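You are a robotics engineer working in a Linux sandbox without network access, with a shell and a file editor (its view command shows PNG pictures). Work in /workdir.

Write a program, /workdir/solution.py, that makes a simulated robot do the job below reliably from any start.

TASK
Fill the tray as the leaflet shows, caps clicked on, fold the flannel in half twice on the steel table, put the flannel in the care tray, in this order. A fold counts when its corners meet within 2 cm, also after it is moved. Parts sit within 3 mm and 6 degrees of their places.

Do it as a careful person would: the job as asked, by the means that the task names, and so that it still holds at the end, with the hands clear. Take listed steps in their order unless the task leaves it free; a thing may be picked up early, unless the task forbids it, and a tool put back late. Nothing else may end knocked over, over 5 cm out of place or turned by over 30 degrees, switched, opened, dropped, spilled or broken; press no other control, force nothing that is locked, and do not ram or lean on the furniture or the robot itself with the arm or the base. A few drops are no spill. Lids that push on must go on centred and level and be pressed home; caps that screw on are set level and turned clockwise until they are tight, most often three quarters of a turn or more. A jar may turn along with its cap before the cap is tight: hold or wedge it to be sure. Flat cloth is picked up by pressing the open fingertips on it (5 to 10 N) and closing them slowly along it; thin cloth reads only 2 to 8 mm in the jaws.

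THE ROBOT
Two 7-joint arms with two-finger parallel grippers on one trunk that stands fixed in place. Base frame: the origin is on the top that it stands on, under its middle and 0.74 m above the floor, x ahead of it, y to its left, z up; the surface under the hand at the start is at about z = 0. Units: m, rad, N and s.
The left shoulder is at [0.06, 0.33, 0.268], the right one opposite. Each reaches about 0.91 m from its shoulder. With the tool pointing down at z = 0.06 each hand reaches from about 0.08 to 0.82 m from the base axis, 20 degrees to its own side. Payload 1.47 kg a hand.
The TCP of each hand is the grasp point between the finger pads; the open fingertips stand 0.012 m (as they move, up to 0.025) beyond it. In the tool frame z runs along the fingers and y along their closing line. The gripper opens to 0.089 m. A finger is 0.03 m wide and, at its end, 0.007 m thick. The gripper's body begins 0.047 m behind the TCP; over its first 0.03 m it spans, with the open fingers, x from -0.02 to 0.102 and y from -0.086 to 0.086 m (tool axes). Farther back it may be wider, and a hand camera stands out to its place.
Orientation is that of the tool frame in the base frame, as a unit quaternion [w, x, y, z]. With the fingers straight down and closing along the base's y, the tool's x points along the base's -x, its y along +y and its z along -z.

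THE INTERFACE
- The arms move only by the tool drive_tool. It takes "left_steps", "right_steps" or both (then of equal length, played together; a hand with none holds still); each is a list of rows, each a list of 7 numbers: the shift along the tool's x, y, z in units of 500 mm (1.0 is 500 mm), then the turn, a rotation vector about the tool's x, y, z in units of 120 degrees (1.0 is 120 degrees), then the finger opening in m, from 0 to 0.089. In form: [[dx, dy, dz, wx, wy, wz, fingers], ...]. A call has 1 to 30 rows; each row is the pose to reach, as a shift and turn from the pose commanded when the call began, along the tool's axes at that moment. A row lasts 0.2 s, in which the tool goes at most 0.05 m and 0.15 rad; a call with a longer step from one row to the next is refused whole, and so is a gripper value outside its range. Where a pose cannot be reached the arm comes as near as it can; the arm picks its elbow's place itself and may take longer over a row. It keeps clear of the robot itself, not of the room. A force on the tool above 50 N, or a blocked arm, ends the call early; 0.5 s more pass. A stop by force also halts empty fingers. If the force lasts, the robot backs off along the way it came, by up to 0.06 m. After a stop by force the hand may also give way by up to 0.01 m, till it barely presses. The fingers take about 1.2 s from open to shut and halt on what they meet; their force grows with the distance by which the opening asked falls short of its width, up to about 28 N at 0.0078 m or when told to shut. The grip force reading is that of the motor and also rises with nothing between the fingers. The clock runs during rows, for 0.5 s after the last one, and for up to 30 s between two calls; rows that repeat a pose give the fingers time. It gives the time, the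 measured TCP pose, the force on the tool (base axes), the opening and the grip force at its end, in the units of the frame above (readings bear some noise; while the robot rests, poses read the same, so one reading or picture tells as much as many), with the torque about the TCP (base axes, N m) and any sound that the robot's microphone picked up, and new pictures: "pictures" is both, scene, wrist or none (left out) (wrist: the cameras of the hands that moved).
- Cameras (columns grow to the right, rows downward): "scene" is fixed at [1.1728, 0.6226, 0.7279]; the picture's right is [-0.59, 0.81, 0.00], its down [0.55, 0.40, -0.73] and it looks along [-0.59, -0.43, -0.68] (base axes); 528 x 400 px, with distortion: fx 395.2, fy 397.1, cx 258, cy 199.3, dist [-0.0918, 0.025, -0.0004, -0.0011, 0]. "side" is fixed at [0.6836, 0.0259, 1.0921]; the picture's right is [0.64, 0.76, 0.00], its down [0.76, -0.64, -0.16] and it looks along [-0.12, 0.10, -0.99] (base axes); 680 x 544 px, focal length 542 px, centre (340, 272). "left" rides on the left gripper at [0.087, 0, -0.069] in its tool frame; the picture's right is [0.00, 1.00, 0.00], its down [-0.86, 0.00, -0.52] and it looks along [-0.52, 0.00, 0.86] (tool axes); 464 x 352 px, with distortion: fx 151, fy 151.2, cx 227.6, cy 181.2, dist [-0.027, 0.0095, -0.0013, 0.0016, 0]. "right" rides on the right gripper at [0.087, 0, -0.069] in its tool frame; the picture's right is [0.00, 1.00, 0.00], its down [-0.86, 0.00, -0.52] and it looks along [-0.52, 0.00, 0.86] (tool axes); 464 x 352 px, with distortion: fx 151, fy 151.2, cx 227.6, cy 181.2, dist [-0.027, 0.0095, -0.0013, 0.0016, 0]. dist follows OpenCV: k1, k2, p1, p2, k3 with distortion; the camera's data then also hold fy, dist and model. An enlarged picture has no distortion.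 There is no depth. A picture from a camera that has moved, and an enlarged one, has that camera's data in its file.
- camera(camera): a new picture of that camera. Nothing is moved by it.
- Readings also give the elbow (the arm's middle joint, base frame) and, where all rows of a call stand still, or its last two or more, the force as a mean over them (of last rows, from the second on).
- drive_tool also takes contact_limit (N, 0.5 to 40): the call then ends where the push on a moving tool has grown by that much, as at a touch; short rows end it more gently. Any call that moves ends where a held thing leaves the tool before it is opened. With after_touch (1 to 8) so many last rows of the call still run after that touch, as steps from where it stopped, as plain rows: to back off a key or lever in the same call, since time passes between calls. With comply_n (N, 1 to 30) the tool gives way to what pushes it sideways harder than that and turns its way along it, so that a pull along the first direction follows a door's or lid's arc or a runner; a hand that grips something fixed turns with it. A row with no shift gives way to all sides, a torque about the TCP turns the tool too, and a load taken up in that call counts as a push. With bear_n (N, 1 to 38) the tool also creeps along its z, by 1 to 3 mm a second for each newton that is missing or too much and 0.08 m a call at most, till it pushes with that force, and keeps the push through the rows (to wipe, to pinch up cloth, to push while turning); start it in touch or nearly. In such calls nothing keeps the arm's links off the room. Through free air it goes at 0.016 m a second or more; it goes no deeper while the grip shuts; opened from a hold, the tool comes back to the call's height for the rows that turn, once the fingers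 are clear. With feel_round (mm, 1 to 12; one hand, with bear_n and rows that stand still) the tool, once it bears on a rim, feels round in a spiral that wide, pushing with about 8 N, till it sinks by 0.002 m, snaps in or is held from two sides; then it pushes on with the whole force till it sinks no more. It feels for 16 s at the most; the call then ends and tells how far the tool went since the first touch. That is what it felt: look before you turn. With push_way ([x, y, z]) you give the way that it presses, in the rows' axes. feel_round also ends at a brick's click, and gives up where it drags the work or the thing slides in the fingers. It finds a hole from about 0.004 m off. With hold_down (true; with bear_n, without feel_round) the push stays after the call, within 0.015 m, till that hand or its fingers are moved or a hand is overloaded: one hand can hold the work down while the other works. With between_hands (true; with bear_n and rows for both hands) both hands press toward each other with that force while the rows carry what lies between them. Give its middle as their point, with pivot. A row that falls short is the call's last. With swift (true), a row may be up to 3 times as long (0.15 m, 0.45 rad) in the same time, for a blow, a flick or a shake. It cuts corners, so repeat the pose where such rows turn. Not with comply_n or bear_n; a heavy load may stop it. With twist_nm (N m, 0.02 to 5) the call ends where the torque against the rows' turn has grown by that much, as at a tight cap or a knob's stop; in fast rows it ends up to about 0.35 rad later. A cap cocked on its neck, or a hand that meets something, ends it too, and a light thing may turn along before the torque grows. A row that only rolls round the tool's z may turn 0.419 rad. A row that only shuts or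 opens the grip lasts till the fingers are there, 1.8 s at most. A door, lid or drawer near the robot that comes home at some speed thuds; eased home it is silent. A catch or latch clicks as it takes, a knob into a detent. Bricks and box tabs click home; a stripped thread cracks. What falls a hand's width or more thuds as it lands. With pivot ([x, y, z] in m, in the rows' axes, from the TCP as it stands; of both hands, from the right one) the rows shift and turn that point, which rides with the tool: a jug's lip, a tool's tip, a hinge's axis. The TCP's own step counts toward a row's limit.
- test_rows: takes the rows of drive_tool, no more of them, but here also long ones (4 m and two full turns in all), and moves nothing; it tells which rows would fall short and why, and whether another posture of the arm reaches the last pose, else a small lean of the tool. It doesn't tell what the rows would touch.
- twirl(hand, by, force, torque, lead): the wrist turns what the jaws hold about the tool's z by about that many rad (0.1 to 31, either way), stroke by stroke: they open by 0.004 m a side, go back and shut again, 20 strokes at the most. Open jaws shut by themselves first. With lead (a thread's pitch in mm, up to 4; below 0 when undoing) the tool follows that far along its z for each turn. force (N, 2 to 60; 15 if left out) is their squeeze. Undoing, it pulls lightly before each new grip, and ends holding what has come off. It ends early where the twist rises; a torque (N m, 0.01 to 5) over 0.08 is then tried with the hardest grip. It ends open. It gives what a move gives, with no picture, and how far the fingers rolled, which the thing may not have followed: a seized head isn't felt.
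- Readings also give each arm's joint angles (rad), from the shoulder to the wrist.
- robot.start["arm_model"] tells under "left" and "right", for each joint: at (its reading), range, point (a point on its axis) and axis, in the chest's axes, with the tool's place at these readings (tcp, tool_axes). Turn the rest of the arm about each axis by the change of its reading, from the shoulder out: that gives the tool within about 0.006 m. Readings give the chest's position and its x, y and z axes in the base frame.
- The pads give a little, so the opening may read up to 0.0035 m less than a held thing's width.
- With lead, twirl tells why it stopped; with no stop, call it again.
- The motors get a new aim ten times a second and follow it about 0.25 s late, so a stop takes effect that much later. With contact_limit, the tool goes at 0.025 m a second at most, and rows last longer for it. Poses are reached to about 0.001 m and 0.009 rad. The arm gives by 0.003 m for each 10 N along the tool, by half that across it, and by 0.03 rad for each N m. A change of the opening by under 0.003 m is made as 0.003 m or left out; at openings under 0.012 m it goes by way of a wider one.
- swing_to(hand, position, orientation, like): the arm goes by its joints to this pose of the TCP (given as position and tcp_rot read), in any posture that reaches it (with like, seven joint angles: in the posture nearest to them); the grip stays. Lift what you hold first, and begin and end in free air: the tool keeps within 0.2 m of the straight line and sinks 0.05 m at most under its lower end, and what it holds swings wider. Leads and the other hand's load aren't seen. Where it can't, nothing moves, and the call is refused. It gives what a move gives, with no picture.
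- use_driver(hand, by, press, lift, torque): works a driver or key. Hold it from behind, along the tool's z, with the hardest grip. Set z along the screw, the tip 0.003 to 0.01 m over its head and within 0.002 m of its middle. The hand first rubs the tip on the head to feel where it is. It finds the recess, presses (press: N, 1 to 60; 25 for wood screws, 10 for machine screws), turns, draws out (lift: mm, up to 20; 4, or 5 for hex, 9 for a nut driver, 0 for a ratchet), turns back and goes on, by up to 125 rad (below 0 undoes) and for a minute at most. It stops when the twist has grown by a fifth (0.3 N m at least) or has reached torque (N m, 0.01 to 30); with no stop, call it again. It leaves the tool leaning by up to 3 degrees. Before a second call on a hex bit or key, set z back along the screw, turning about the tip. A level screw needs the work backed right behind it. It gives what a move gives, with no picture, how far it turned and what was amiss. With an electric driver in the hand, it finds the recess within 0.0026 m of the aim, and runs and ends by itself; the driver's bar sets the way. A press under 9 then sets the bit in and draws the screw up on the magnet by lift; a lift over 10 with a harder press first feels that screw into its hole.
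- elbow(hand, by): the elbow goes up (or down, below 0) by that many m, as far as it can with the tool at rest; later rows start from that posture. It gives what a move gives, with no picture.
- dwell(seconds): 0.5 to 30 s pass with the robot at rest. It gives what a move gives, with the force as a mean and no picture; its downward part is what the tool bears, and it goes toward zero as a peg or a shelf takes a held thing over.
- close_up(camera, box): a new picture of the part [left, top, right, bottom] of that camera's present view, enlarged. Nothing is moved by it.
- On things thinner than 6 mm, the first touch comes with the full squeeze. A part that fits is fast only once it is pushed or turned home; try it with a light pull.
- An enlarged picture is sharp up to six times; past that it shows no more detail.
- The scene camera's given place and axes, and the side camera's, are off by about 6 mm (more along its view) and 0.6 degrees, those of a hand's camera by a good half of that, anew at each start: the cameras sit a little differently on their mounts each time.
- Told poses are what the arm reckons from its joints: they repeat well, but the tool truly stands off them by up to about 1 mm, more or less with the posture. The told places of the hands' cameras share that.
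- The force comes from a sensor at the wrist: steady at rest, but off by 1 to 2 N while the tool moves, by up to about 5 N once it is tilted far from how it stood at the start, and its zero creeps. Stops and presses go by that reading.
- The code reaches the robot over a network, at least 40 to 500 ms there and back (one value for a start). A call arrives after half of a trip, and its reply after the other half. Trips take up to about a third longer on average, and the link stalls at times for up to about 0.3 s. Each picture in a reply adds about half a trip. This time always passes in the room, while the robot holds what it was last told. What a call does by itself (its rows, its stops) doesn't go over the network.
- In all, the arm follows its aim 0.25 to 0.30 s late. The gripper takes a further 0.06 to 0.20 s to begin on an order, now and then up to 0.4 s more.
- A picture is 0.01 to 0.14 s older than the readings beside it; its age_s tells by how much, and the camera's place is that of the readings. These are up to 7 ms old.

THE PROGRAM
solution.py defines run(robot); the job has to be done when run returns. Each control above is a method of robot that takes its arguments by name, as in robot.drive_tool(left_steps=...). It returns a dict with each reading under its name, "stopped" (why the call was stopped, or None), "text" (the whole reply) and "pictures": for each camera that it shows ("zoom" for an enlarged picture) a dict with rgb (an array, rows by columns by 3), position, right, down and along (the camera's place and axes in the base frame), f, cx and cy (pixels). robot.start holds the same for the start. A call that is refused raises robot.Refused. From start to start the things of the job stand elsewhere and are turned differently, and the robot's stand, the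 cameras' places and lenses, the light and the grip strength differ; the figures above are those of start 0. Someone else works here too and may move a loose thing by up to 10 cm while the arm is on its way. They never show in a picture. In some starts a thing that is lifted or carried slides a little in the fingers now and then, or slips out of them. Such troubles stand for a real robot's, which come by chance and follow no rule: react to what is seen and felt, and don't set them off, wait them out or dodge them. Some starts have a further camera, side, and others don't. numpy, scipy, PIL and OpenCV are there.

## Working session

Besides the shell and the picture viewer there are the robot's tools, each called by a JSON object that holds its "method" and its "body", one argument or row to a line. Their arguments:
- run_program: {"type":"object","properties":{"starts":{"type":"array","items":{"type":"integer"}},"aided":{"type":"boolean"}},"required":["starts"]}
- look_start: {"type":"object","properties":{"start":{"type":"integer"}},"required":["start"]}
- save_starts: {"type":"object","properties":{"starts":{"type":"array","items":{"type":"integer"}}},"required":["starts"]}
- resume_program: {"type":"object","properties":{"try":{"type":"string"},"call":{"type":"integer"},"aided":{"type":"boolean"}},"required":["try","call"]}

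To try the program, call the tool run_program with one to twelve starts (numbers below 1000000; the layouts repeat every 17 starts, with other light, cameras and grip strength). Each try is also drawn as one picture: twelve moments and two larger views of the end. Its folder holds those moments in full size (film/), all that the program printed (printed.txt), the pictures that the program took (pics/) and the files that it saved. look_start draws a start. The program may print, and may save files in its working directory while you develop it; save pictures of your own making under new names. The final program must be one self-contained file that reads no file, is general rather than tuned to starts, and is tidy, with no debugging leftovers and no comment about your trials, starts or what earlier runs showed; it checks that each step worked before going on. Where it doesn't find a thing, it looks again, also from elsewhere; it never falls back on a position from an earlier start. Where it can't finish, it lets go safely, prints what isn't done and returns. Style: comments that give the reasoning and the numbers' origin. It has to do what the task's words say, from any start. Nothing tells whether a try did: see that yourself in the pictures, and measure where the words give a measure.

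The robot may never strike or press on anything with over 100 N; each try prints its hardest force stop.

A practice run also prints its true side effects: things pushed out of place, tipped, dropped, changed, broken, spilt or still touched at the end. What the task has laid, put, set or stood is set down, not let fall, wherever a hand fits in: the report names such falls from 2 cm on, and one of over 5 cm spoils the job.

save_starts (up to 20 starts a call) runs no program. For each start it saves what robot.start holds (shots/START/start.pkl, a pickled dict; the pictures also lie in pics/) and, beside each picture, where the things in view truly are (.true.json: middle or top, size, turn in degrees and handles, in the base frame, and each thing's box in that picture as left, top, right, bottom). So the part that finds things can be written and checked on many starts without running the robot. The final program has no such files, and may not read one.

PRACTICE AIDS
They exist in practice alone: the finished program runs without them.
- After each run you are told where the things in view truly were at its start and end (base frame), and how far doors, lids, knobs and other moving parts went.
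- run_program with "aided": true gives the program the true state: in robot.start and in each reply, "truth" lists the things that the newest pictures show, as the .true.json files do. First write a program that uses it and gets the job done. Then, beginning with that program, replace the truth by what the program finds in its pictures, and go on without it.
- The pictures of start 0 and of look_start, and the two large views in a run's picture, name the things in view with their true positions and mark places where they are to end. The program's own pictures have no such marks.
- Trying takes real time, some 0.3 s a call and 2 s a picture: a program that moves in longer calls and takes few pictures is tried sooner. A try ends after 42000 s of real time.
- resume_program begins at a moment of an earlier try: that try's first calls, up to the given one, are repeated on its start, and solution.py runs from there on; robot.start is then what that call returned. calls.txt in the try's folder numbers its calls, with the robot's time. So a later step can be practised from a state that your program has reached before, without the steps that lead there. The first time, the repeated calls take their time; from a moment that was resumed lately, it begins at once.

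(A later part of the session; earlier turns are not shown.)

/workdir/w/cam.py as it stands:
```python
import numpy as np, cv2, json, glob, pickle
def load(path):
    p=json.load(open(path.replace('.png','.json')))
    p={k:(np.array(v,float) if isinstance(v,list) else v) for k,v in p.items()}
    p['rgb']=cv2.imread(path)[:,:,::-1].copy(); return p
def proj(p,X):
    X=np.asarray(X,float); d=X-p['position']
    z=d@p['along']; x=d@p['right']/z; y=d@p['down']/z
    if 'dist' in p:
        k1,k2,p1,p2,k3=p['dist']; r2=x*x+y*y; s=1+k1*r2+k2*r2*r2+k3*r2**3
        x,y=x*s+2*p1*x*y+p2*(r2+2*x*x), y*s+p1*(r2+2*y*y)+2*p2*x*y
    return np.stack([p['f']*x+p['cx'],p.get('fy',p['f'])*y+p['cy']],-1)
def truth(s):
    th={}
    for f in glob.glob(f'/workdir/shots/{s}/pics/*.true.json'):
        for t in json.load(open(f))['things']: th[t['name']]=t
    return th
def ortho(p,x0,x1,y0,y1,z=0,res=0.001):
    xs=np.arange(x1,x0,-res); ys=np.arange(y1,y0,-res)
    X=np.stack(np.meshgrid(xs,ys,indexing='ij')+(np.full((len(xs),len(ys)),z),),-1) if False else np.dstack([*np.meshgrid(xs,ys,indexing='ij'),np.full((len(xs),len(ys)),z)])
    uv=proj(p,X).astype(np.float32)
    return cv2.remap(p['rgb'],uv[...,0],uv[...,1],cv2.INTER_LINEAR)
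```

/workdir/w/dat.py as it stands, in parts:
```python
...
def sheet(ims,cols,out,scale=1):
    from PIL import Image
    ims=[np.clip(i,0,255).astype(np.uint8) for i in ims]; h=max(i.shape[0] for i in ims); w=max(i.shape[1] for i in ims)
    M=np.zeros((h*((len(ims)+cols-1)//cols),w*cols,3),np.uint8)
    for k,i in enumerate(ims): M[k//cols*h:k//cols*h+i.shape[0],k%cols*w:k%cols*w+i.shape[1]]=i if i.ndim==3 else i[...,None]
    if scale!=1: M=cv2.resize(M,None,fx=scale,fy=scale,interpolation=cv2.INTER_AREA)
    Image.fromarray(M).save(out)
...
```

```bash
cd /workdir/w/src; cat f_tray.py
```

```text
# ---------------------------------------------------------------- filling the tray

WRIST_TURN = rad(160)  # the last joint turns 175 degrees each way
SQUEEZE = 0.008  # asking this much under a width gives the whole grip force
PAD = 0.015  # half a finger's width
TIGHT = -0.003  # the hand's model is this much too big
STEEPEST, FLATTEST = rad(-25), rad(76)  # beyond these pitches the camera or the wrist meets the table


@dataclass
class Stance:
    """A pose of the left hand at a part; the hand comes down aside of it by that vector."""
    position: np.ndarray
    yaw: float
    pitch: float
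    merit: float = 0.0
    opening: float = KEEP
    room: float = 0.0
    aside: np.ndarray = field(default_factory=lambda: np.zeros(3))

    def pose(self, shift=0.0, opening=KEEP):
        return [*(self.position + shift), self.yaw, self.pitch, 0, opening]


def stances_round(point, in_tool, pitch, turns=span(WRIST_TURN, rad(5))):
    """The stances, all round, that bring a point of the tool frame to this point."""
    return [Stance(point - tool_axes(yaw, pitch) @ in_tool, yaw, pitch, -0.01 * abs(pitch))
            for yaw in azimuth("left", point) + turns]


class Filler:
    """Puts the bottles in their sockets and the caps on the bottles, with the left hand."""

    def __init__(self, arms, eyes, scene, pilot, scout):
        self.arms, self.eyes, self.scene, self.pilot, self.scout = arms, eyes, scene, pilot, scout
        self.hold = None  # the held part, with its base and axis in the tool frame

    def fill(self):
        """Bottles first, then caps.  After a setback the others go first, which also makes room."""
        scene = self.scene
        # Working outward, the camera looks over sockets that are still empty.
        outward = way(scene.tray.yaw) @ way(azimuth("left", scene.tray.socket("white")))
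        setbacks = dict.fromkeys(sorted(PARTS, key=lambda part: outward * SOCKET_X[part.colour]), 0)
        upset = False
        while setbacks:
            part = min(setbacks, key=lambda part: (part.kind, setbacks[part]))
            if setbacks[part] > 4:
                raise Trouble(f"the {part} could not be placed")
            try:
                if upset:
                    self.free_hand()
                    self.scout.sort_out(self.scout.find_tray())
                    upset = False
                self.bring(part, again=setbacks[part] > 0)
                del setbacks[part]
            except Trouble as trouble:
                print(f"Setback with the {part}: {trouble}")
                setbacks[part] += 1
                upset = True

    def bring(self, part, again):
        scene, name = self.scene, str(part)
        self.arms.heard.clear()
        if not (again and self.is_home(part)):
            if again or name not in scene.loose or not scene.loose[name].upright:
                self.scout.search(part)
            # What has fallen may need nudges, a move to a roomy place and up to two quarter turns.
            for _ in range(7):
                if again and self.plan_grasp(scene.loose[name]).room < TIGHT:
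                    self.nudge(name)
                elif self.pick(name).upright:
                    break
                else:
                    self.set_down()
                self.scout.search(part)
            else:
                raise Trouble("it will not stand up in the clear")
            self.insert(part)
            if not self.is_home(part, self.arms.pose("left")[3:5]):
                raise Trouble("it is not in its place")
        scene.loose.pop(name, None)
        scene.placed.append(part)

    def choose(self, part, stances, openings, ignore=(), mind_cloth=True):
        """The best of these stances at a part, with the best of these openings."""
        others = self.scene.others(part, *ignore)
        foot, now = circle(part.base, part.radius)[0][::4], self.arms.pose("left")[3]
        options = []
        for stance in stances:
            axes, toward = tool_axes(stance.yaw, stance.pitch), azimuth("left", stance.position)
            yaw = nearest_turn(stance.yaw, toward)
            if abs(yaw - toward) > WRIST_TURN or not all(reachable("left", stance.position + z * UP, axes) for z in (0, 0.12)):
                continue
            screened = hidden(foot, stance.position + axes @ CAMERA_AT + 0.03 * UP, others).mean()
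            for opening in openings:
                room = self.scene.room(stance.position + hand_points(opening) @ axes.T, others, mind_cloth)
                # Room counts up to 12 mm; a wide opening, a clear view and a short turn count for less.
                merit = (stance.merit + min(room, 0.012) + 0.4 * opening - 0.004 * screened
                         - 0.0005 * (abs(yaw - now) + abs(yaw - toward)))
                options.append((merit - (room < 0), replace(stance, yaw=yaw, opening=opening, room=room)))
        if not options:
            raise Trouble("its place is out of reach")
        return best(options)[1]

    def plan_grasp(self, part):
        """How to take a part; the pads are to hold it in the way that it will be put down."""
        scene, tip = self.scene, tip_length(2 * part.radius)
        openings = 2 * (part.radius + np.array([0.011, 0.007, 0.004]))
        # A bottle is taken high enough for the fingertips to stay over the deck, a cap just over its rim.
        grip = DECK_Z - SEAT_Z + 0.009 if part.kind == "bottle" else 0.004
        stances = []
        if part.upright:
            for pitch in rad([0, 10, 20, 30]):
                # A leaning finger has a lower corner, and the part is taken toward that corner.
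                on_tips = np.array([-PAD * np.sin(pitch), 0, tip])
                stances += stances_round(part.base + (grip + 0.009 * np.sin(pitch)) * UP, on_tips, pitch)
        else:
            # Pitching the hand up turns whatever points to the camera's side upward.  Only a
            # grasp that leans the other way leaves enough pitch for a quarter turn.
            lying = part.axis[2] > -0.7
            length, depth = (part.height / 2, part.radius) if lying else (part.radius, part.height / 2)
            yaws = heading(part.axis) + rad(np.add.outer([0, 180], [-8, 0, 8])) if lying else span(np.pi, rad(10))
            for yaw in yaws.ravel():
                forward = not lying or way(yaw) @ part.axis[:2] > 0
                for pitch in rad([-20, -15, 0, 15, 30]):
                    point = part.middle + at_height((max(grip, PAD + 0.002) - length) * forward * way(yaw),
                                                    0.0015 + PAD * abs(np.sin(pitch)) - depth)
                    skew = abs(across(way(yaw)) @ part.axis[:2])
                    stances.append(Stance(point - tip * tool_axes(yaw, pitch)[:, 2], yaw, pitch,
                                          0.015 * (forward and pitch < 0) - 0.03 * skew - 0.002 * abs(pitch)))
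        on_table = part.upright and part.base[2] < 0.003
        stance = self.choose(part, stances, openings, mind_cloth=on_table)
        cloth = scene.heap.data[scene.heap.query_ball_point(part.base[:2], 0.06)]
        if stance.room < 0 and on_table and len(cloth):
            # The flannel's edge lies over it: reach in under that from the side, with the pads' edges.
            away = at_height(unit(part.base[:2] - cloth.mean(0)), 0)
            stances = [replace(stance, position=stance.position + 0.006 * away, aside=0.035 * away,
                               merit=stance.merit + 0.005 * way(stance.yaw) @ away[:2])
                       for stance in stances if abs(way(stance.yaw) @ away[:2]) > 0.98]
            stance = self.choose(part, stances, openings[1:], mind_cloth=False)
        return stance

    def nudge(self, name):
        """Drag a part, with the fingertips astride it, from where they cannot get round it."""
        scene, part = self.scene, self.scene.loose[name]
        core = at_height(np.linspace(part.base, part.top, 3), max(part.middle[2], 0.02))
        shift = max(at_height(0.04 * way(span(np.pi, rad(15))), 0), key=lambda shift: sum(
            scene.room(core + share * shift, scene.others(part)) for share in (0.3, 0.6, 1)))
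        crown = part.middle + (part.radius if abs(part.axis[2]) < 0.7 else part.height / 2) * UP
        stances = [replace(stance, merit=stance.merit + 0.005 * abs(way(stance.yaw) @ part.axis[:2]))
                   for pitch in rad([0, -15, 15, 30])
                   for stance in stances_round(crown, np.array([0, 0, tip_length(0)]), pitch)]
        stance = self.choose(part, stances, [part.radius], mind_cloth=False)
        if stance.room < TIGHT - 0.01:
            raise Trouble("there is no room for the hand")
        self.pilot.travel("left", stance.pose(0.015 * UP, stance.opening))
        self.sink(0.025, 3)
        self.sink(0.001, 4)
        self.arms.to("left", stance.position + shift, step=0.005, contact_limit=8)
        scene.loose[name] = part.moved((self.arms.position("left") - stance.position) * [1, 1, 0])

    def confirm(self, part, *rivals):
        """Look at the part under the hand once more, for it may have been moved."""
        view = self.eyes.close([part.base, part.top], 0.03)
        seen = self.scout.recognise([part, *rivals], [view], 0.014, turns=() if abs(part.axis[2]) > 0.7 else [UP])
        if seen is None:
            raise Trouble("it is not as it was seen")
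        self.scene.loose[str(part)] = seen
        return seen

    def pick(self, name):
        """Take a loose part, and give it as it stood or lay."""
        arms, scene = self.arms, self.scene
        for _ in range(3):
            part = scene.loose[name]
            stance = self.plan_grasp(part)
            if stance.room < TIGHT:
                raise Trouble("there is no room for the hand")
            # The fingertips wait over the tallest loose thing.
            tallest = max(DECK_Z, *(max(other.top[2], other.base[2], 2 * other.radius) for other in scene.loose.values()))
            hover = stance.aside + max(tallest + 0.04 - stance.position[2], 0.02) * UP
            self.pilot.travel("left", stance.pose(hover, stance.opening), then=[stance.pose()])
            seen = self.confirm(part, part.flipped())
            if np.linalg.norm(seen.middle - part.middle) < 0.005 and seen.axis @ part.axis > 0:
                break
        else:
            raise Trouble("it does not keep still")
        stance.position = stance.position + seen.middle - part.middle
        arms.move({"left": [stance.pose(shift) for shift in (hover, stance.aside, 0)]}, step=0.005, contact_limit=6)
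        if np.linalg.norm(arms.position("left") - stance.position) > 0.004:
            raise Trouble("the hand met something")
        part, seen = seen, self.confirm(seen)
        shift = seen.middle - part.middle
        if abs(shift[:2] @ across(way(stance.yaw))) > 0.006:
            raise Trouble("it has moved")
        if np.linalg.norm(shift) > 0.002:
            arms.move({"left": [stance.pose(shift)]}, step=0.005, contact_limit=6)
        arms.fingers(["left"], 2 * part.radius - SQUEEZE)
        axes = arms.axes("left")
        # The pads bring the part to their middle.
        self.hold = replace(part, base=(seen.base - arms.position("left")) @ axes * [1, 0, 1],
                            axis=unit(seen.axis @ axes * [1, 0, 1]))
        del scene.loose[name]
        if not self.holding():
            raise Trouble("the fingers did not get it")
        if stance.aside.any():
            arms.move({"left": [stance.pose(stance.aside + 0.002 * UP)]}, step=0.01)
        return seen

    def holding(self):
        return self.hold is not None and abs(self.arms.width("left") - 2 * self.hold.radius) < 0.005

    def carried(self):
        axes = self.arms.axes("left")
        return replace(self.hold, base=self.arms.position("left") + axes @ self.hold.base, axis=axes @ self.hold.axis)

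    def upright_pitch(self):
        """The pitch at which the held part stands upright."""
        return np.arctan2(self.hold.axis[0], -self.hold.axis[2])

    def carry(self, stance, rise):
        """Take the held part to this height over a stance, slowly and no higher than the things on the way ask."""
        ends = [circle(end, self.hold.radius, self.hold.axis)[0][::4] for end in (self.hold.base, self.hold.top)]
        body = np.concatenate([hand_points(2 * self.hold.radius), *ends])
        swept = np.concatenate([at_height(pose, 0) + body @ tool_axes(*pose[3:6]).T
                                for pose in self.arms.rows({"left": [stance.pose()]}, 0.01)["left"]])
        over = next((z for z in np.arange(self.arms.position("left")[2] + 0.015, 0.2, 0.01)
                     if self.scene.room(swept + (z - 0.01) * UP, self.scene.others()) > 0.012), 0.2)
        if abs(stance.pitch - self.arms.pose("left")[4]) > rad(10):
            over = max(over, TRAVEL_Z + 0.03)
        self.pilot.travel("left", stance.pose(rise * UP), over, [stance.pose()], step=0.03)

    def check_hold(self, *points):
        """See how the part sits in the fingers now; it can slide and tip between the pads."""
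        part, position, axes = self.carried(), self.arms.position("left"), self.arms.axes("left")
        view = self.eyes.close([part.base, part.top, *points], 0.035)
        match, seen = part.slid(view, 0.006, [self.scene.tray], axes)
        if match < 0.32:
            match, seen = best([(match, seen), part.slid(view, 0.016, [self.scene.tray], axes)])
        if match < 0.24 or not self.holding():
            raise Trouble("it is not to be seen in the fingers")
        self.hold = replace(seen, base=(seen.base - position) @ axes, axis=seen.axis @ axes)
        return view

    def sink(self, depth, force, step=0.002):
        """Straight down by up to this depth, till the push reaches the force."""
        return self.arms.to("left", z=self.arms.position("left")[2] - depth, step=step, contact_limit=force)

    def let_go(self, opening):
        self.arms.fingers(["left"], opening)
        self.hold = None
        self.arms.to("left", z=self.arms.position("left")[2] + 0.03, step=0.015)

    def insert(self, part):
        """Bring the held part into its socket or onto its bottle's neck, and let go once it is down."""
        arms, scene = self.arms, self.scene
        bottle = Part(part.colour, "bottle")
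        depth = DECK_Z - SEAT_Z if part.kind == "bottle" else bottle.height - SIZES[part.colour][3]
        # A cap that is on its neck rests 3 mm high till it is pressed.
        slack = depth / 2 if part.kind == "bottle" else 0.0048
        for attempt in range(5):
            seat = scene.seat(part)
            stances = stances_round(seat.base, self.hold.base, self.upright_pitch())
            stance = self.choose(seat, stances, [2 * part.radius + 0.01], [bottle], mind_cloth=False)
            if stance.room < TIGHT:
                raise Trouble("there is no room for the hand")
            self.carry(stance, depth + 0.02)
            view = self.check_hold(scene.tray.socket(part.colour))
            held = self.carried()
            if not self.scout.follow_tray(view, [held]):
                self.scout.find_tray()
                continue
            if held.axis[2] < np.cos(rad(2.5)):
                continue
            # Socket and neck leave about 1 mm of play, so both ends are taken from the same picture.
            screens = [held, *scene.others(bottle)]
            mouth = (sight(view, scene.tray.ring(part.colour), screens) if part.kind == "bottle"
                     else scene.seat(bottle).sight(view, [scene.tray, *screens]))
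            goal = scene.seat(part).base + fit([mouth], 0.003)[0]
            for _ in range(2):
                target = arms.position("left") + goal + (depth + 0.003) * UP - self.carried().base
                arms.to("left", target, target[2], step=0.02)
            # A firmer push takes it over the mouth's edge.  Feeling round drags the tray, and comes last.
            for force, feel in ((4, False), (10, False), (6, True))[:2 if attempt < 2 else 3]:
                if feel:
                    arms.call("drive_tool", left_steps=[[0, 0, 0, 0, 0, 0, arms.opening["left"]]] * 5, bear_n=8,
                              feel_round=3, push_way=(-UP @ arms.axes("left")).tolist())
                self.sink(max(self.carried().base[2] - goal[2], 0) + 0.002, force)
                if self.holding() and self.carried().base[2] - goal[2] < slack:
                    return self.let_go(stance.opening)
        raise Trouble("it does not go in")

    def is_home(self, part, turn=None):
        """Whether the part is seen in its place and, if it is a cap, is or gets clicked on."""
        scene = self.scene
        seat = scene.seat(part)
        # From straight above, a ring would pass for a bottle's shoulder.
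        pose = self.scout.station(seat.base[:2] + 0.09 * across(way(scene.tray.yaw)), TRAVEL_Z + 0.01)
        if turn is not None:
            pose = [*self.arms.position("left")[:2], TRAVEL_Z + 0.01, *turn, 0, KEEP]
        self.pilot.travel("left", pose)
        view = self.eyes.close(seat.middle, 0.09)
        self.scout.follow_tray(view, [seat])
        screens = [scene.tray, *scene.others(part, Part(part.colour, "bottle"))]
        match, seen = scene.seat(part).fitted([view], 0.004, screens, np.eye(3))
        top = view.sample(view.colours[part.colour if part.kind == "cap" else "white"], circle(seen.top, 0.004)[0])
        if match.mean() < 0.28 or min(seen.tint([view], screens), top.mean()) < 0.3:
            return False
        return part.kind == "bottle" or "snap" in self.arms.heard or self.press(scene.seat(part))

    def press(self, cap):
        """Press a cap home with the shut fingertips, for between the pads it would only slide."""
        arms = self.arms
        stances = [stance for pitch in rad([0, 10, 20]) for stance in
                   stances_round(cap.top, np.array([-PAD * (pitch > 0), 0, tip_length(0)]), pitch)]
        stance = self.choose(cap, stances, [0.0], [Part(cap.colour, "bottle")], mind_cloth=False)
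        arms.fingers(["left"], 0)
        self.pilot.travel("left", stance.pose(0.008 * UP))
        for force in (33, 40, 40, 0):
            self.sink(0.02, 3)
            proud = arms.position("left")[2] - stance.position[2]
            # A bare neck is 8 mm lower than a cap.  The arm gives by 12 mm under 40 N.
            if proud > -0.004 and force:
                self.sink(0.02, force)
            arms.move({"left": [stance.pose(0.008 * UP)]}, step=0.02)
            if proud < -0.004 or "snap" in arms.heard:
                return proud > -0.004
        if proud > 0.002:
            raise Trouble("it does not click")
        return True

    def set_down(self):
        """Put the held part on a roomy spot of the table, as nearly upright as the hand can turn it."""
        arms, scene = self.arms, self.scene
        arms.to("left", z=max(arms.position("left")[2], TRAVEL_Z + 0.02), step=0.03)
        self.check_hold()
        part = self.hold
        pitches = nearest_turn(self.upright_pitch() + rad(np.array([0, -90, 90, 180])), 0)
        # A part that is let go at a lean of 8 degrees rights itself.
        pitch = next(np.clip(pitch, STEEPEST, FLATTEST) for pitch in pitches if STEEPEST < pitch < FLATTEST + rad(8))
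        lean = abs(np.cos(pitch - self.upright_pitch()))
        height = lean * part.height / 2 + (1 - lean) * part.radius
        # From the side, the wrist keeps its usual bend however far the hand is pitched.
        turns, stances = rad(np.array([-120, -100, -80, 80, 100, 120])), []
        for distance, turn in grid(np.arange(0.34, 0.7, 0.03), rad(np.arange(-70, 40, 4))):
            xy = SHOULDER["left"][:2] + distance * way(turn)
            if (scene.table.to_own(xy)[1] > 0.09 and scene.leaflet.to_own(xy)[1] < -0.08 and not scene.ground(xy)
                    and scene.room(at_height([xy], 0.02), scene.others()) > 0.055):
                for stance in stances_round(at_height(xy, height + 0.003), part.middle, pitch, turns):
                    # The wrist, too, is to stay well off the leaflet, the mast and the other arm.
                    wrist = stance.position - 0.3 * tool_axes(stance.yaw, pitch)[:, 2]
                    if scene.leaflet.to_own(wrist)[1] < -0.1 and scene.table.to_own(wrist)[0] > 0.1:
                        stances.append(replace(stance, merit=-0.02 * abs(distance - 0.5)))
        stance = self.choose(self.carried(), stances, [2 * part.radius + 0.016])
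        if stance.room < TIGHT:
            raise Trouble("there is no room to put it down")
        self.carry(stance, 0.015)
        self.check_hold()
        self.sink(self.carried().middle[2] - height + 0.003, 3)
        scene.loose[str(part)] = self.carried()
        self.let_go(stance.opening)

    def free_hand(self):
        """After a setback, put down what the hand still holds."""
        arms = self.arms
        if self.holding():
            self.set_down()
        else:
            self.let_go(min(max(arms.opening["left"], arms.width("left") + 0.01), WIDE))
        arms.to("left", z=max(arms.position("left")[2], TRAVEL_Z))
        arms.fingers(["left"], WIDE)
```

```bash
cd /workdir; cut -c1-260 runs/018_start546/log.txt | head -70
```

```text
[0 0] VAR 4 {'askew': {'left': 0.014, 'right': 0.003}, 'peel': (0.03, 4), 'short': 0.058, 'along': 0.06}
[28 60] sort_out {'blue bottle': [29, -220, 35]} missing []
[28 60] stock table Frame(xy=array([ 0.304, -0.304]), yaw=np.float64(0.7853981633974483)) tray [0, 1] mount [ 0.667 -2.371  2.82   1.341  0.138  0.288]
[43 88] look 0 True sides [151, 134, 301, 213] at [[155, 28], [297, 80], [336, 209], [34, 203]] blunt [2, 10, 7, 17] area 0.38 mis False truth [[76, 161, 3], [181, 184, 3], [318, 212, 32], [137, 28, 3]] 0.38 0.053
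[43 88] spread
[43 88]  tips {'right': ([138, 29], 59), 'left': ([327, 217], -133)}
[44 92]     ['from_above'] swing_to  None 
[46 94]  above [139, 29] 61
[48 97]  above [318, 211] -134
[54 116]     ['take'] drive_tool  stopped in row 14 (left hand): the held thing left the tool; the commanded pose is now the measured one 
[54 116] PRINT Setback with the flannel: stopped in row 14 (left hand): the held thing left the tool; the commanded pose is now the measured one
[54 116]  put_back ['right', 'left'] [0.0044, 0.0055]
[55 116]  shot setback [[76, 161, 3], [179, 189, 3], [298, 207, 39], [148, 39, 4]] 0.38 0.05
[61 130] look 0 True sides [266, 64, 304, 249] at [[153, -22], [352, 155], [341, 218], [37, 198]] blunt [18, 13, 7, 10] area 0.45 mis False truth [[76, 161, 3], [178, 190, 3], [332, 200, 47], [150, -4, 1]] 0.46 0.051
[61 130] spread
[61 130]  tips {'right': ([151, -3], 77), 'left': ([89, 219], -84)}
[63 135]  above [152, -3] 78
[65 138]  above [91, 217] -81
[72 161]  take ['draw_out'] {'right': (0.0051, [152, 12, 86], 0.0), 'left': (0.0076, [94, 204, 85], 0.0)}
[73 166]     ['draw_out'] drive_tool  stopped in row 20 (left hand): the held thing left the tool; the commanded pose is now the measured one 
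[73 166] PRINT Setback with the flannel: stopped in row 20 (left hand): the held thing left the tool; the commanded pose is now the measured one
[73 166]  put_back ['right', 'left'] [0.0, 0.0047]
[74 166]  shot setback [[118, 390, 143], [123, 212, 6], [116, 379, 153], [47, 251, 334]] 0.21 0.355
[83 199] PRINT Setback with the flannel: the flannel is not to be seen
[83 199]  put_back [] [0.0887, 0.0597]
[84 199]  shot setback [[12, -1, -737], [136, -16, -720], [252, 79, -737], [192, -191, -737]] 0.5 -0.702
[103 225] look 0 True sides [72, 85, 96, 36] at [[153, -46], [218, -79], [239, 3], [144, -11]] blunt [1, 9, 9, 2] area 0.05 mis False truth [[12, -1, -737], [136, -16, -720], [252, 79, -737], [192, -191, -737]] 0.5 -0.702
[103 225] peel
[110 244] PRINT Setback with the flannel: the fingers did not get it
[110 244]  put_back ['right'] [0.0887, 0.0]
[111 244]  shot setback [[12, -1, -737], [136, -16, -720], [252, 79, -737], [192, -191, -737]] 0.5 -0.702
[118 257] look 0 True sides [73, 98, 101, 35] at [[142, -57], [207, -89], [230, 6], [133, -23]] blunt [1, 9, 14, 2] area 0.05 mis False truth [[12, -1, -737], [136, -16, -720], [252, 79, -737], [192, -191, -737]] 0.5 -0.702
[118 257] spread
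[118 257]  tips {'left': ([136, -21], -48)}
[120 260]  above [108, -17] -39
[126 275] PRINT Setback with the flannel: the fingers did not get it
[126 275]  put_back ['left'] [0.0, 0.0608]
[127 275]  shot setback [[12, -1, -737], [136, -16, -720], [252, 79, -737], [192, -191, -737]] 0.5 -0.702
[133 284]    SHORT ['look'] ['left hand out of reach, approached as far as the arm can: row 5 (row 5: the arm is stretched; short by 0.011 m and 0.0 rad)']
[133 284] PRINT Setback with the flannel: the arm does not get there
[133 284]  put_back [] [0.0496, 0.0608]
[134 284]  shot setback [[12, -1, -737], [136, -16, -720], [252, 79, -737], [192, -191, -737]] 0.5 -0.702
[140 293]    SHORT ['survey'] ['left hand out of reach, approached as far as the arm can: row 1 (row 1: the arm is stretched; short by 0.027 m and 0.0 rad)']
[140 293] PRINT Setback with the flannel: the arm does not get there
[140 293]  put_back [] [0.0887, 0.0608]
[141 293]  shot setback [[12, -1, -737], [136, -16, -720], [252, 79, -737], [192, -191, -737]] 0.5 -0.702
[147 300]    SHORT ['survey'] ['left hand out of reach, approached as far as the arm can: row 1 (row 1: the arm is stretched; short by 0.025 m and 0.0 rad)']
[147 300] PRINT Setback with the flannel: the arm does not get there
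[147 300]  put_back [] [0.0887, 0.0608]
[148 300]  shot setback [[12, -1, -737], [136, -16, -720], [252, 79, -737], [192, -191, -737]] 0.5 -0.702
[154 308]    SHORT ['survey'] ['left hand out of reach, approached as far as the arm can: row 1 (row 1: the arm is stretched; short by 0.023 m and 0.0 rad)']
[154 308] PRINT Setback with the flannel: the arm does not get there
[154 308]  put_back [] [0.0887, 0.0608]
[155 308]  shot setback [[12, -1, -737], [136, -16, -720], [252, 79, -737], [192, -191, -737]] 0.5 -0.702
[161 315]    SHORT ['survey'] ['left hand out of reach, approached as far as the arm can: row 1 (row 1: the arm is stretched; short by 0.022 m and 0.0 rad)']
[161 315] PRINT Setback with the flannel: the arm does not get there
[161 315]  put_back [] [0.0887, 0.0608]
[162 315]  shot setback [[12, -1, -737], [136, -16, -720], [252, 79, -737], [192, -191, -737]] 0.5 -0.702
[168 323]    SHORT ['survey'] ['left hand out of reach, approached as far as the arm can: row 1 (row 1: the arm is stretched; short by 0.021 m and 0.0 rad)']
[168 323] PRINT Setback with the flannel: the arm does not get there
[168 323]  put_back [] [0.0887, 0.0608]
[169 323]  shot setback [[12, -1, -737], [136, -16, -720], [252, 79, -737], [192, -191, -737]] 0.5 -0.702
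[175 330]    SHORT ['survey'] ['left hand out of reach, approached as far as the arm can: row 1 (row 1: the arm is stretched; short by 0.042 m and 0.0 rad)']
[175 330] PRINT Setback with the flannel: the arm does not get there
[175 330]  put_back [] [0.0887, 0.0608]
[176 330]  shot setback [[12, -1, -737], [136, -16, -720], [252, 79, -737], [192, -191, -737]] 0.5 -0.702
[182 338]    SHORT ['survey'] ['left hand out of reach, approached as far as the arm can: row 1 (row 1: the arm is stretched; short by 0.04 m and 0.0 rad)']
[182 338] PRINT Setback with the flannel: the arm does not get there
[182 338]  put_back [] [0.0887, 0.0608]
[183 338]  shot setback [[12, -1, -737], [136, -16, -720], [252, 79, -737], [192, -191, -737]] 0.5 -0.702
```

```bash
cd /workdir; for s in 563 580; do echo == $s; grep -E "look|PRINT|spread|peel" runs/018_start$s/log.txt | cut -c1-330 | head -24; done
```

```text
== 563
[0 0] VAR 5 {'askew': {'left': 0.016, 'right': -0.002}, 'peel': (0.02, 4), 'short': 0.058, 'along': 0.06}
[43 77] look 0 True sides [152, 135, 302, 211] at [[156, 30], [299, 82], [337, 212], [36, 203]] blunt [2, 10, 8, 15] area 0.38 mis False truth [[76, 161, 3], [181, 184, 3], [318, 212, 32], [137, 28, 3]] 0.38 0.053
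[43 77] spread
[64 128] look 0 True sides [296, 300, 301, 299] at [[18, 39], [313, 36], [313, 336], [12, 337]] blunt [4, 4, 4, 5] area 0.99 mis False truth [[14, 332, 5], [310, 330, 3], [308, 35, 3], [19, 39, 3]] 1.0 0.009
[80 166] look 1 True sides [289, 148, 302, 146] at [[22, 33], [311, 40], [313, 188], [11, 178]] blunt [1, 2, 5, 5] area 0.48 mis False STRIP [[19, 2, 14], [-2, -1, 17]] base [21, 33, 3]
[102 194] look 2 True sides [147, 157, 149, 144] at [[33, 18], [179, 27], [158, 183], [11, 160]] blunt [1, 4, 1, 1] area 0.25 mis 14 STACK [[-3, 1, 5], [4, 6, 10], [8, 1, 21]] max 11 base [40, 21, 3]
[121 232] look 2 True sides [146, 152, 161, 152] at [[403, 191], [548, 209], [546, 360], [386, 343]] blunt [1, 0, 4, 1] area 0.26 mis 2 STACK [[3, -3, 4], [12, 1, 7], [13, -1, 17]] max 13 base [542, 221, 7]
[121 232] peel
[127 248] PRINT Setback with the flannel: the fingers did not get it
[135 258] look 0 True sides [151, 153, 165, 157] at [[403, 187], [552, 209], [548, 362], [385, 343]] blunt [3, 1, 4, 2] area 0.27 mis False STACK [[3, 2, 4], [11, 8, 7], [14, 4, 16]] max 15 base [539, 224, 7]
[135 258] spread
[151 295] look 0 True sides [135, 164, 184, 154] at [[48, 82], [171, 25], [272, 154], [102, 226]] blunt [2, 6, 27, 4] area 0.27 mis False STACK [[11, -32, 6], [-13, -4, 10], [-20, -4, 19]] max 41 base [240, 166, 3]
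[151 295] spread
[174 341] look 0 True sides [197, 239, 98, 219] at [[89, -16], [270, 61], [114, 242], [27, 195]] blunt [19, 1, 1, 20] area 0.36 mis False STRIP [[-16, 12, -9], [-146, 175, 3]] base [129, 245, 3]
[174 341] peel
[188 369] look 0 True sides [180, 133, 256, 319] at [[84, 54], [258, 100], [305, 224], [96, 373]] blunt [23, 5, 1, 9] area 0.48 mis False STRIP [[8, -123, 0], [203, -125, 2]] base [305, 239, 7]
[188 369] spread
[210 419] look 0 True sides [301, 269, 299, 206] at [[15, 35], [313, 76], [230, 331], [-51, 230]] blunt [1, 7, 6, 3] area 0.80 mis False truth [[228, 323, 3], [-49, 228, 5], [30, 119, 3], [296, 47, 9]] 0.81 0.027
[210 419] spread
[230 467] look 0 True sides [298, 298, 298, 300] at [[18, 43], [315, 50], [305, 348], [7, 342]] blunt [5, 5, 4, 5] area 0.99 mis False truth [[308, 52, 3], [303, 342, 5], [8, 339, 3], [23, 43, 9]] 1.0 0.009
[230 467] spread
[250 510] look 0 True sides [299, 298, 302, 299] at [[13, 45], [312, 50], [306, 348], [5, 344]] blunt [5, 5, 3, 5] area 1.00 mis False truth [[16, 47, 3], [307, 52, 3], [303, 344, 3], [6, 337, 8]] 1.0 0.011
[250 510] spread
[270 554] look 0 True sides [356, 152, 151, 278] at [[-16, 85], [340, 81], [261, 211], [147, 311]] blunt [15, 10, 3, 12] area 0.50 mis False STRIP [[-139, 5, 18], [-146, -239, -17]] base [7, 61, 25]
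== 580
[0 0] VAR 6 {'askew': {'left': 0.01, 'right': 0.009}, 'peel': (0.03, 2), 'short': 0.058, 'along': 0.06}
[43 73] look 0 True sides [152, 133, 302, 213] at [[154, 26], [298, 78], [335, 206], [33, 201]] blunt [2, 11, 7, 16] area 0.37 mis False truth [[76, 157, 3], [181, 180, 3], [318, 208, 32], [137, 24, 3]] 0.38 0.053
[43 73] spread
[64 122] look 0 True sides [295, 299, 299, 298] at [[14, 43], [309, 35], [309, 334], [11, 341]] blunt [5, 3, 4, 5] area 0.98 mis False truth [[13, 335, 4], [310, 328, 3], [308, 35, 3], [19, 42, 3]] 0.99 0.009
[80 160] look 1 True sides [304, 150, 300, 142] at [[5, 44], [308, 32], [310, 182], [9, 185]] blunt [2, 5, 2, 3] area 0.49 mis False STRIP [[11, 4, 8], [9, -9, 18]] base [17, 39, 3]
[102 187] look 2 True sides [157, 150, 145, 149] at [[24, 17], [180, 25], [168, 175], [23, 166]] blunt [4, 3, 2, 2] area 0.25 mis 19 STACK [[11, -5, 5], [13, 3, 10], [-1, 2, 21]] max 13 base [37, 21, 3]
[121 224] look 2 True sides [151, 159, 152, 148] at [[407, 182], [555, 212], [518, 367], [372, 327]] blunt [2, 4, 2, 4] area 0.26 mis 17 STACK [[13, -6, 3], [11, 3, 8], [-4, 3, 20]] max 19 base [547, 224, 7]
[121 224] peel
[127 237] PRINT Setback with the flannel: the fingers did not get it
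[135 246] look 0 True sides [156, 163, 155, 153] at [[408, 178], [560, 210], [520, 368], [371, 326]] blunt [3, 6, 3, 4] area 0.27 mis False STACK [[12, -5, 3], [10, 3, 8], [-4, 2, 19]] max 17 base [548, 224, 7]
[135 246] spread
[151 280] look 0 True sides [121, 162, 176, 174] at [[40, 41], [158, 14], [201, 170], [31, 215]] blunt [5, 9, 8, 27] area 0.26 mis False STRIP [[-54, -15, 0], [12, 2, -2]] base [132, 89, 4]
[151 280] spread
[162 308] PRINT Setback with the flannel: the fingers did not get it
[172 323] look 0 True sides [143, 153, 169, 168] at [[62, 46], [204, 31], [229, 182], [63, 213]] blunt [2, 6, 6, 23] area 0.27 mis False STRIP [[-56, -16, 0], [12, 4, -1]] base [156, 96, 4]
[172 323] peel
[189 355] look 0 False sides [95, 322, 252, 297] at [[68, 22], [163, 22], [302, 312], [50, 318]] blunt [2, 21, 26, 6] area 0.57 mis False STRIP [[8, -294, 11], [-115, -124, 6]] base [117, 243, 3]
[189 355] spread
[209 402] look 0 True sides [348, 98, 304, 312] at [[-27, 77], [318, 36], [386, 108], [168, 320]] blunt [18, 1, 3, 8] area 0.67 mis False truth [[384, 106, 4], [170, 309, 15], [-9, 76, 3], [235, 189, 3]] 0.68 0.033
[209 402] spread
[230 456] look 0 True sides [297, 300, 303, 296] at [[13, 55], [310, 49], [320, 348], [17, 351]] blunt [5, 4, 6, 4] area 0.99 mis False truth [[18, 51, 4], [302, 49, 18], [315, 343, 3], [18, 346, 3]] 1.0 0.018
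[230 456] spread
[251 510] look 0 True sides [297, 300, 300, 300] at [[14, 53], [311, 56], [305, 356], [5, 353]] blunt [2, 4, 4, 6] area 0.99 mis False truth [[7, 344, 3], [19, 52, 16], [307, 55, 3], [303, 351, 3]] 1.0 0.016
[251 510] spread
```

```bash
cd /workdir; grep -c first_fold runs/018_start563/log.txt;  grep -E "^\[(230|250) " runs/018_start563/log.txt | cut -c1-100; ls runs/018_start563 | head -40; sed -n 1,60p w/dryx.py; cat w/x4.py
```

```text
6
[230 467] look 0 True sides [298, 298, 298, 300] at [[18, 43], [315, 50], [305, 348], [7, 342]] blun
[230 467] first_fold
[230 467] spread
[230 467]  tips {'right': ([309, 51], 131), 'left': ([306, 343], -136)}
[250 510] look 0 True sides [299, 298, 302, 299] at [[13, 45], [312, 50], [306, 348], [5, 344]] blun
[250 510] first_fold
[250 510] spread
[250 510]  tips {'right': ([20, 46], 51), 'left': ([306, 345], -135)}
calls.txt
data.pkl
film
film.png
log.txt
pics
printed.txt
solution.py
state_102.pkl
state_118.pkl
state_121.pkl
state_132.pkl
state_135.pkl
state_148.pkl
state_151.pkl
state_169.pkl
state_174.pkl
state_185.pkl
state_188.pkl
state_205.pkl
state_210.pkl
state_227.pkl
state_230.pkl
state_247.pkl
state_250.pkl
state_267.pkl
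state_270.pkl
state_28.pkl
state_43.pkl
state_61.pkl
state_64.pkl
state_77.pkl
state_80.pkl
state_99.pkl
v_00_drawn.png
v_01_laid.png
v_02_over.png
v_03_laid.png
v_04_over.png
v_05_laid.png
import sys,os,json,pickle; sys.path.insert(0,'/workdir/w'); os.makedirs('/tmp/dry',exist_ok=True); os.chdir('/tmp/dry')
import dat,numpy as np
g={'__name__':'__main__'}; exec(compile(open('/workdir/solution.py').read(),'sol','exec'),g); dat.lib=lambda *a:g
import fake
from cam import truth
k=int(sys.argv[1]); r=fake.Fake(k,0,0); r.start['truth']=list(truth(k).values()); g['SHOTS']=False; fake.CLOTH.append(1); fake.cloth(r,0)
g['run'](r); print(r.now['t'])
CAP=560
def xkey(robot): f=robot.start['pictures']['scene']['f']+1e3*robot.start['left_position'][0]; return list(XK).index(min(XK,key=lambda s:abs(XK[s]-f)))
def setup(robot):
    i=xkey(robot); P.update(askew=dict(zip(HANDS,[(.010,.009),(.014,.003),(.016,-.002)][i%3])),peel=[(.03,4),(.02,4),(.03,2),(.04,6)][i%4]); log('VAR',i,P)
    Filler.fill=lambda s:None
    _st=Folder.is_stowed; n=[0]
    def st(s,sh): n[0]+=1; o=_st(s,sh); log('stowed',o); return o and n[0]>1
    Folder.is_stowed=st
```

```bash
cd /workdir/w; cat vs.py; ls ../runs/018_start546/ | grep v_ | head; python3 vs.py 018 546 setback .9
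```

```text
import sys,glob,cv2,numpy as np; sys.path.insert(0,'/workdir/w'); from dat import sheet
run,starts,tags=sys.argv[1],sys.argv[2].split(','),sys.argv[3].split(','); ims=[]
for s in starts:
    for t in tags:
        f=sorted(glob.glob(f'/workdir/runs/{run}_start{s}/v_*{t}.png')); im=cv2.imread(f[0])[...,::-1].copy() if f else np.zeros((400,528,3),np.uint8)
        cv2.putText(im,s+' '+t,(5,22),0,.8,(255,255,0),2); ims.append(im)
sheet(ims,int(sys.argv[5]) if len(sys.argv)>5 else len(tags),'/tmp/a.png',float(sys.argv[4]) if len(sys.argv)>4 else .6)
v_00_setback.png
v_01_setback.png
v_02_setback.png
v_03_setback.png
v_04_setback.png
v_05_setback.png
v_06_setback.png
v_07_setback.png
v_08_setback.png
v_09_setback.png
```

```bash
cd /workdir/w; python3 - <<'E'
import cv2,numpy as np,sys
from dat import sheet
ims=[cv2.imread(f'/workdir/runs/018_start546/v_0{i}_setback.png')[...,::-1].copy() for i in (0,1,2)]
sheet(ims,3,'/tmp/a.png',.9)
E
sed -n 70,86p ../runs/018_start546/calls.txt | cut -c1-200
```

```text
70 153.7 s drive_tool
71 159.8 s drive_tool
72 161.3 s drive_tool
73 166.2 s drive_tool
74 166.6 s close_up
75 168.6 s drive_tool
76 171.8 s drive_tool
77 175.1 s drive_tool
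78 188.5 s drive_tool
79 190.1 s drive_tool
80 191.7 s drive_tool
81 195.6 s drive_tool
82 199.1 s drive_tool
83 199.5 s close_up
84 200.1 s close_up
85 201.3 s drive_tool
86 202.4 s drive_tool
```

View /tmp/a.png

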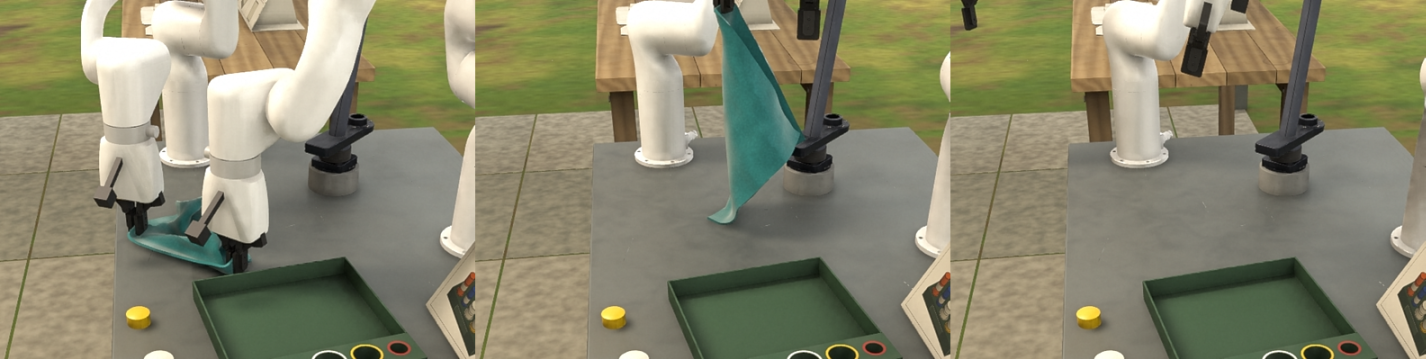

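```bash
cd /workdir/runs; for d in 011* 013* 014* 015* 016* 018*; do grep -A2 "drive_tool.*held thing left" $d/log.txt | grep -vE "PRINT|^--|shot" | tr '\n' ' ' | sed 's/the held thing left the tool; the commanded pose is now the measured one//g; s/drive_tool  stopped in//g; s/  */ /g' | cut -c1-420 | sed "s/^/$d /" | grep . ; done; cat ../w/sq.sh
```

```text
011_start204 [110 188] ['survey'] row 18 (left hand): thud [126 201] sort_out {'red bottle': [6, 14, 27]} missing [] 
011_start206 [279 467] ['spread'] row 23 (left hand): [279 467] let go {'left': (0.0, [286, 337, 369]), 'right': (0.0084, [54, 323, 368])} 
011_start211 [64 132] ['insert'] row 6 (left hand): [80 150] sort_out {'white bottle': [3, 2, 0]} missing [] [179 342] ['set_down'] row 19 (left hand): thud [195 358] sort_out {'white bottle': [4, 5, 0]} missing [] 
011_start213 [304 620] ['spread'] row 15 (left hand): [304 620] let go {'left': (0.0, [342, 313, 371]), 'right': (0.0065, [116, 273, 368])} [515 1133] ['spread'] row 16 (right hand): [515 1133] let go {'left': (0.0036, [356, 340, 369]), 'right': (0.0015, [127, 340, 369])} 
011_start219 [667 1038] ['take'] row 4 (left hand): [667 1038] let go {'left': (0.046, [602, 148, 85]), 'right': (0.0443, [391, 186, 46])} [687 1140] ['spread'] row 2 (right hand): [687 1140] let go {'left': (0.0451, [637, 144, 88]), 'right': (0.0, [395, 174, 83])} [708 1182] ['take'] row 7 (left hand): [708 1182] let go {'left': (0.0323, [650, 124, 58]), 'right': (0.0319, [416, 171, 59])} [726 1223] ['spread'] row 2 (left hand):
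011_start220 [181 359] ['insert'] row 9 (left hand): thud [197 379] sort_out {'yellow cap': [0, -1, 0]} missing [] 
015_start505 [22 55] ['take'] row 14 (left hand): [22 55] trouble stopped in row 14 (left hand): [22 55] let go {'left': (0.0044, [282, 286, 29]), 'right': (0.0051, [237, 73, 28])} 
018_start546 [54 116] ['take'] row 14 (left hand): [54 116] put_back ['right', 'left'] [0.0044, 0.0055] [73 166] ['draw_out'] row 20 (left hand): [73 166] put_back ['right', 'left'] [0.0, 0.0047] 
018_start559 [146 287] ['draw_out'] row 13 (left hand): [146 287] put_back ['right', 'left'] [0.0, 0.0076] 
018_start573 [130 260] ['draw_out'] row 24 (right hand): [130 260] put_back ['right', 'left'] [0.0071, 0.0] [152 324] ['draw_out'] row 12 (right hand): [152 324] put_back ['right', 'left'] [0.0092, 0.0] 
018_start576 [144 287] ['draw_out'] row 14 (right hand): [144 287] put_back ['right', 'left'] [0.0065, 0.0] [176 372] ['take'] row 3 (left hand): [176 372] put_back ['left'] [0.0, 0.06] [217 456] ['take'] row 11 (right hand): [217 456] put_back ['right', 'left'] [0.0185, 0.0204] 
018_start590 [126 238] ['draw_out'] row 11 (left hand): [126 238] put_back ['left'] [0.0, 0.0611] 
018_start593 [129 293] ['draw_out'] row 10 (left hand): [129 293] put_back ['left'] [0.0, 0.0592] [147 334] ['take'] row 9 (left hand): [147 334] put_back ['right', 'left'] [0.0244, 0.028] [164 374] ['take'] row 11 (left hand): [164 374] put_back ['right', 'left'] [0.0164, 0.0156] 
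# usage: sq.sh RUN START...   one line per try
r=$1; shift
for s in "$@"; do echo "== $s $(grep VAR /workdir/runs/${r}_start$s/log.txt | sed 's/.*VAR//; s/.short.*//' | tr -d "' ")"
sed -n '/ look /,$p' /workdir/runs/${r}_start$s/log.txt | grep " RES\| look \|stowed\|\] peel\|\] spread\|PRINT Set" | sed 's/np.float64//g; s/, /,/g' | sed -E "s/^\[[0-9]+ [0-9]+\] *//; s/look 0 .*area ([0-9.]+).*/a\1/; s/look 1 \w+ sides (\[[^]]*\]).*/l1\1/; s/look 2 \w+ sides (\[[^]]*\]).* mis ([0-9]+).*/l2\1 m\2/; s/ base \[([-0-9]+),.*/ u\1/; s/RES \[.([a-z_]+).\] *(STRIP|STACK)?/\1/; s/first_fold/F1/; s/second_fold/F2/; s/PRINT Setback with the flannel: /!/; s/stopped in row ([0-9]+) \((.).*left the tool.*/slip\2\1/; s/the fingers did not get it/miss/; s/the arm does not get there/reach/" | uniq | head -${N:-30} | tr '\n' '|'; echo; donegrep: 014*/log.txt: No such file or directory
```

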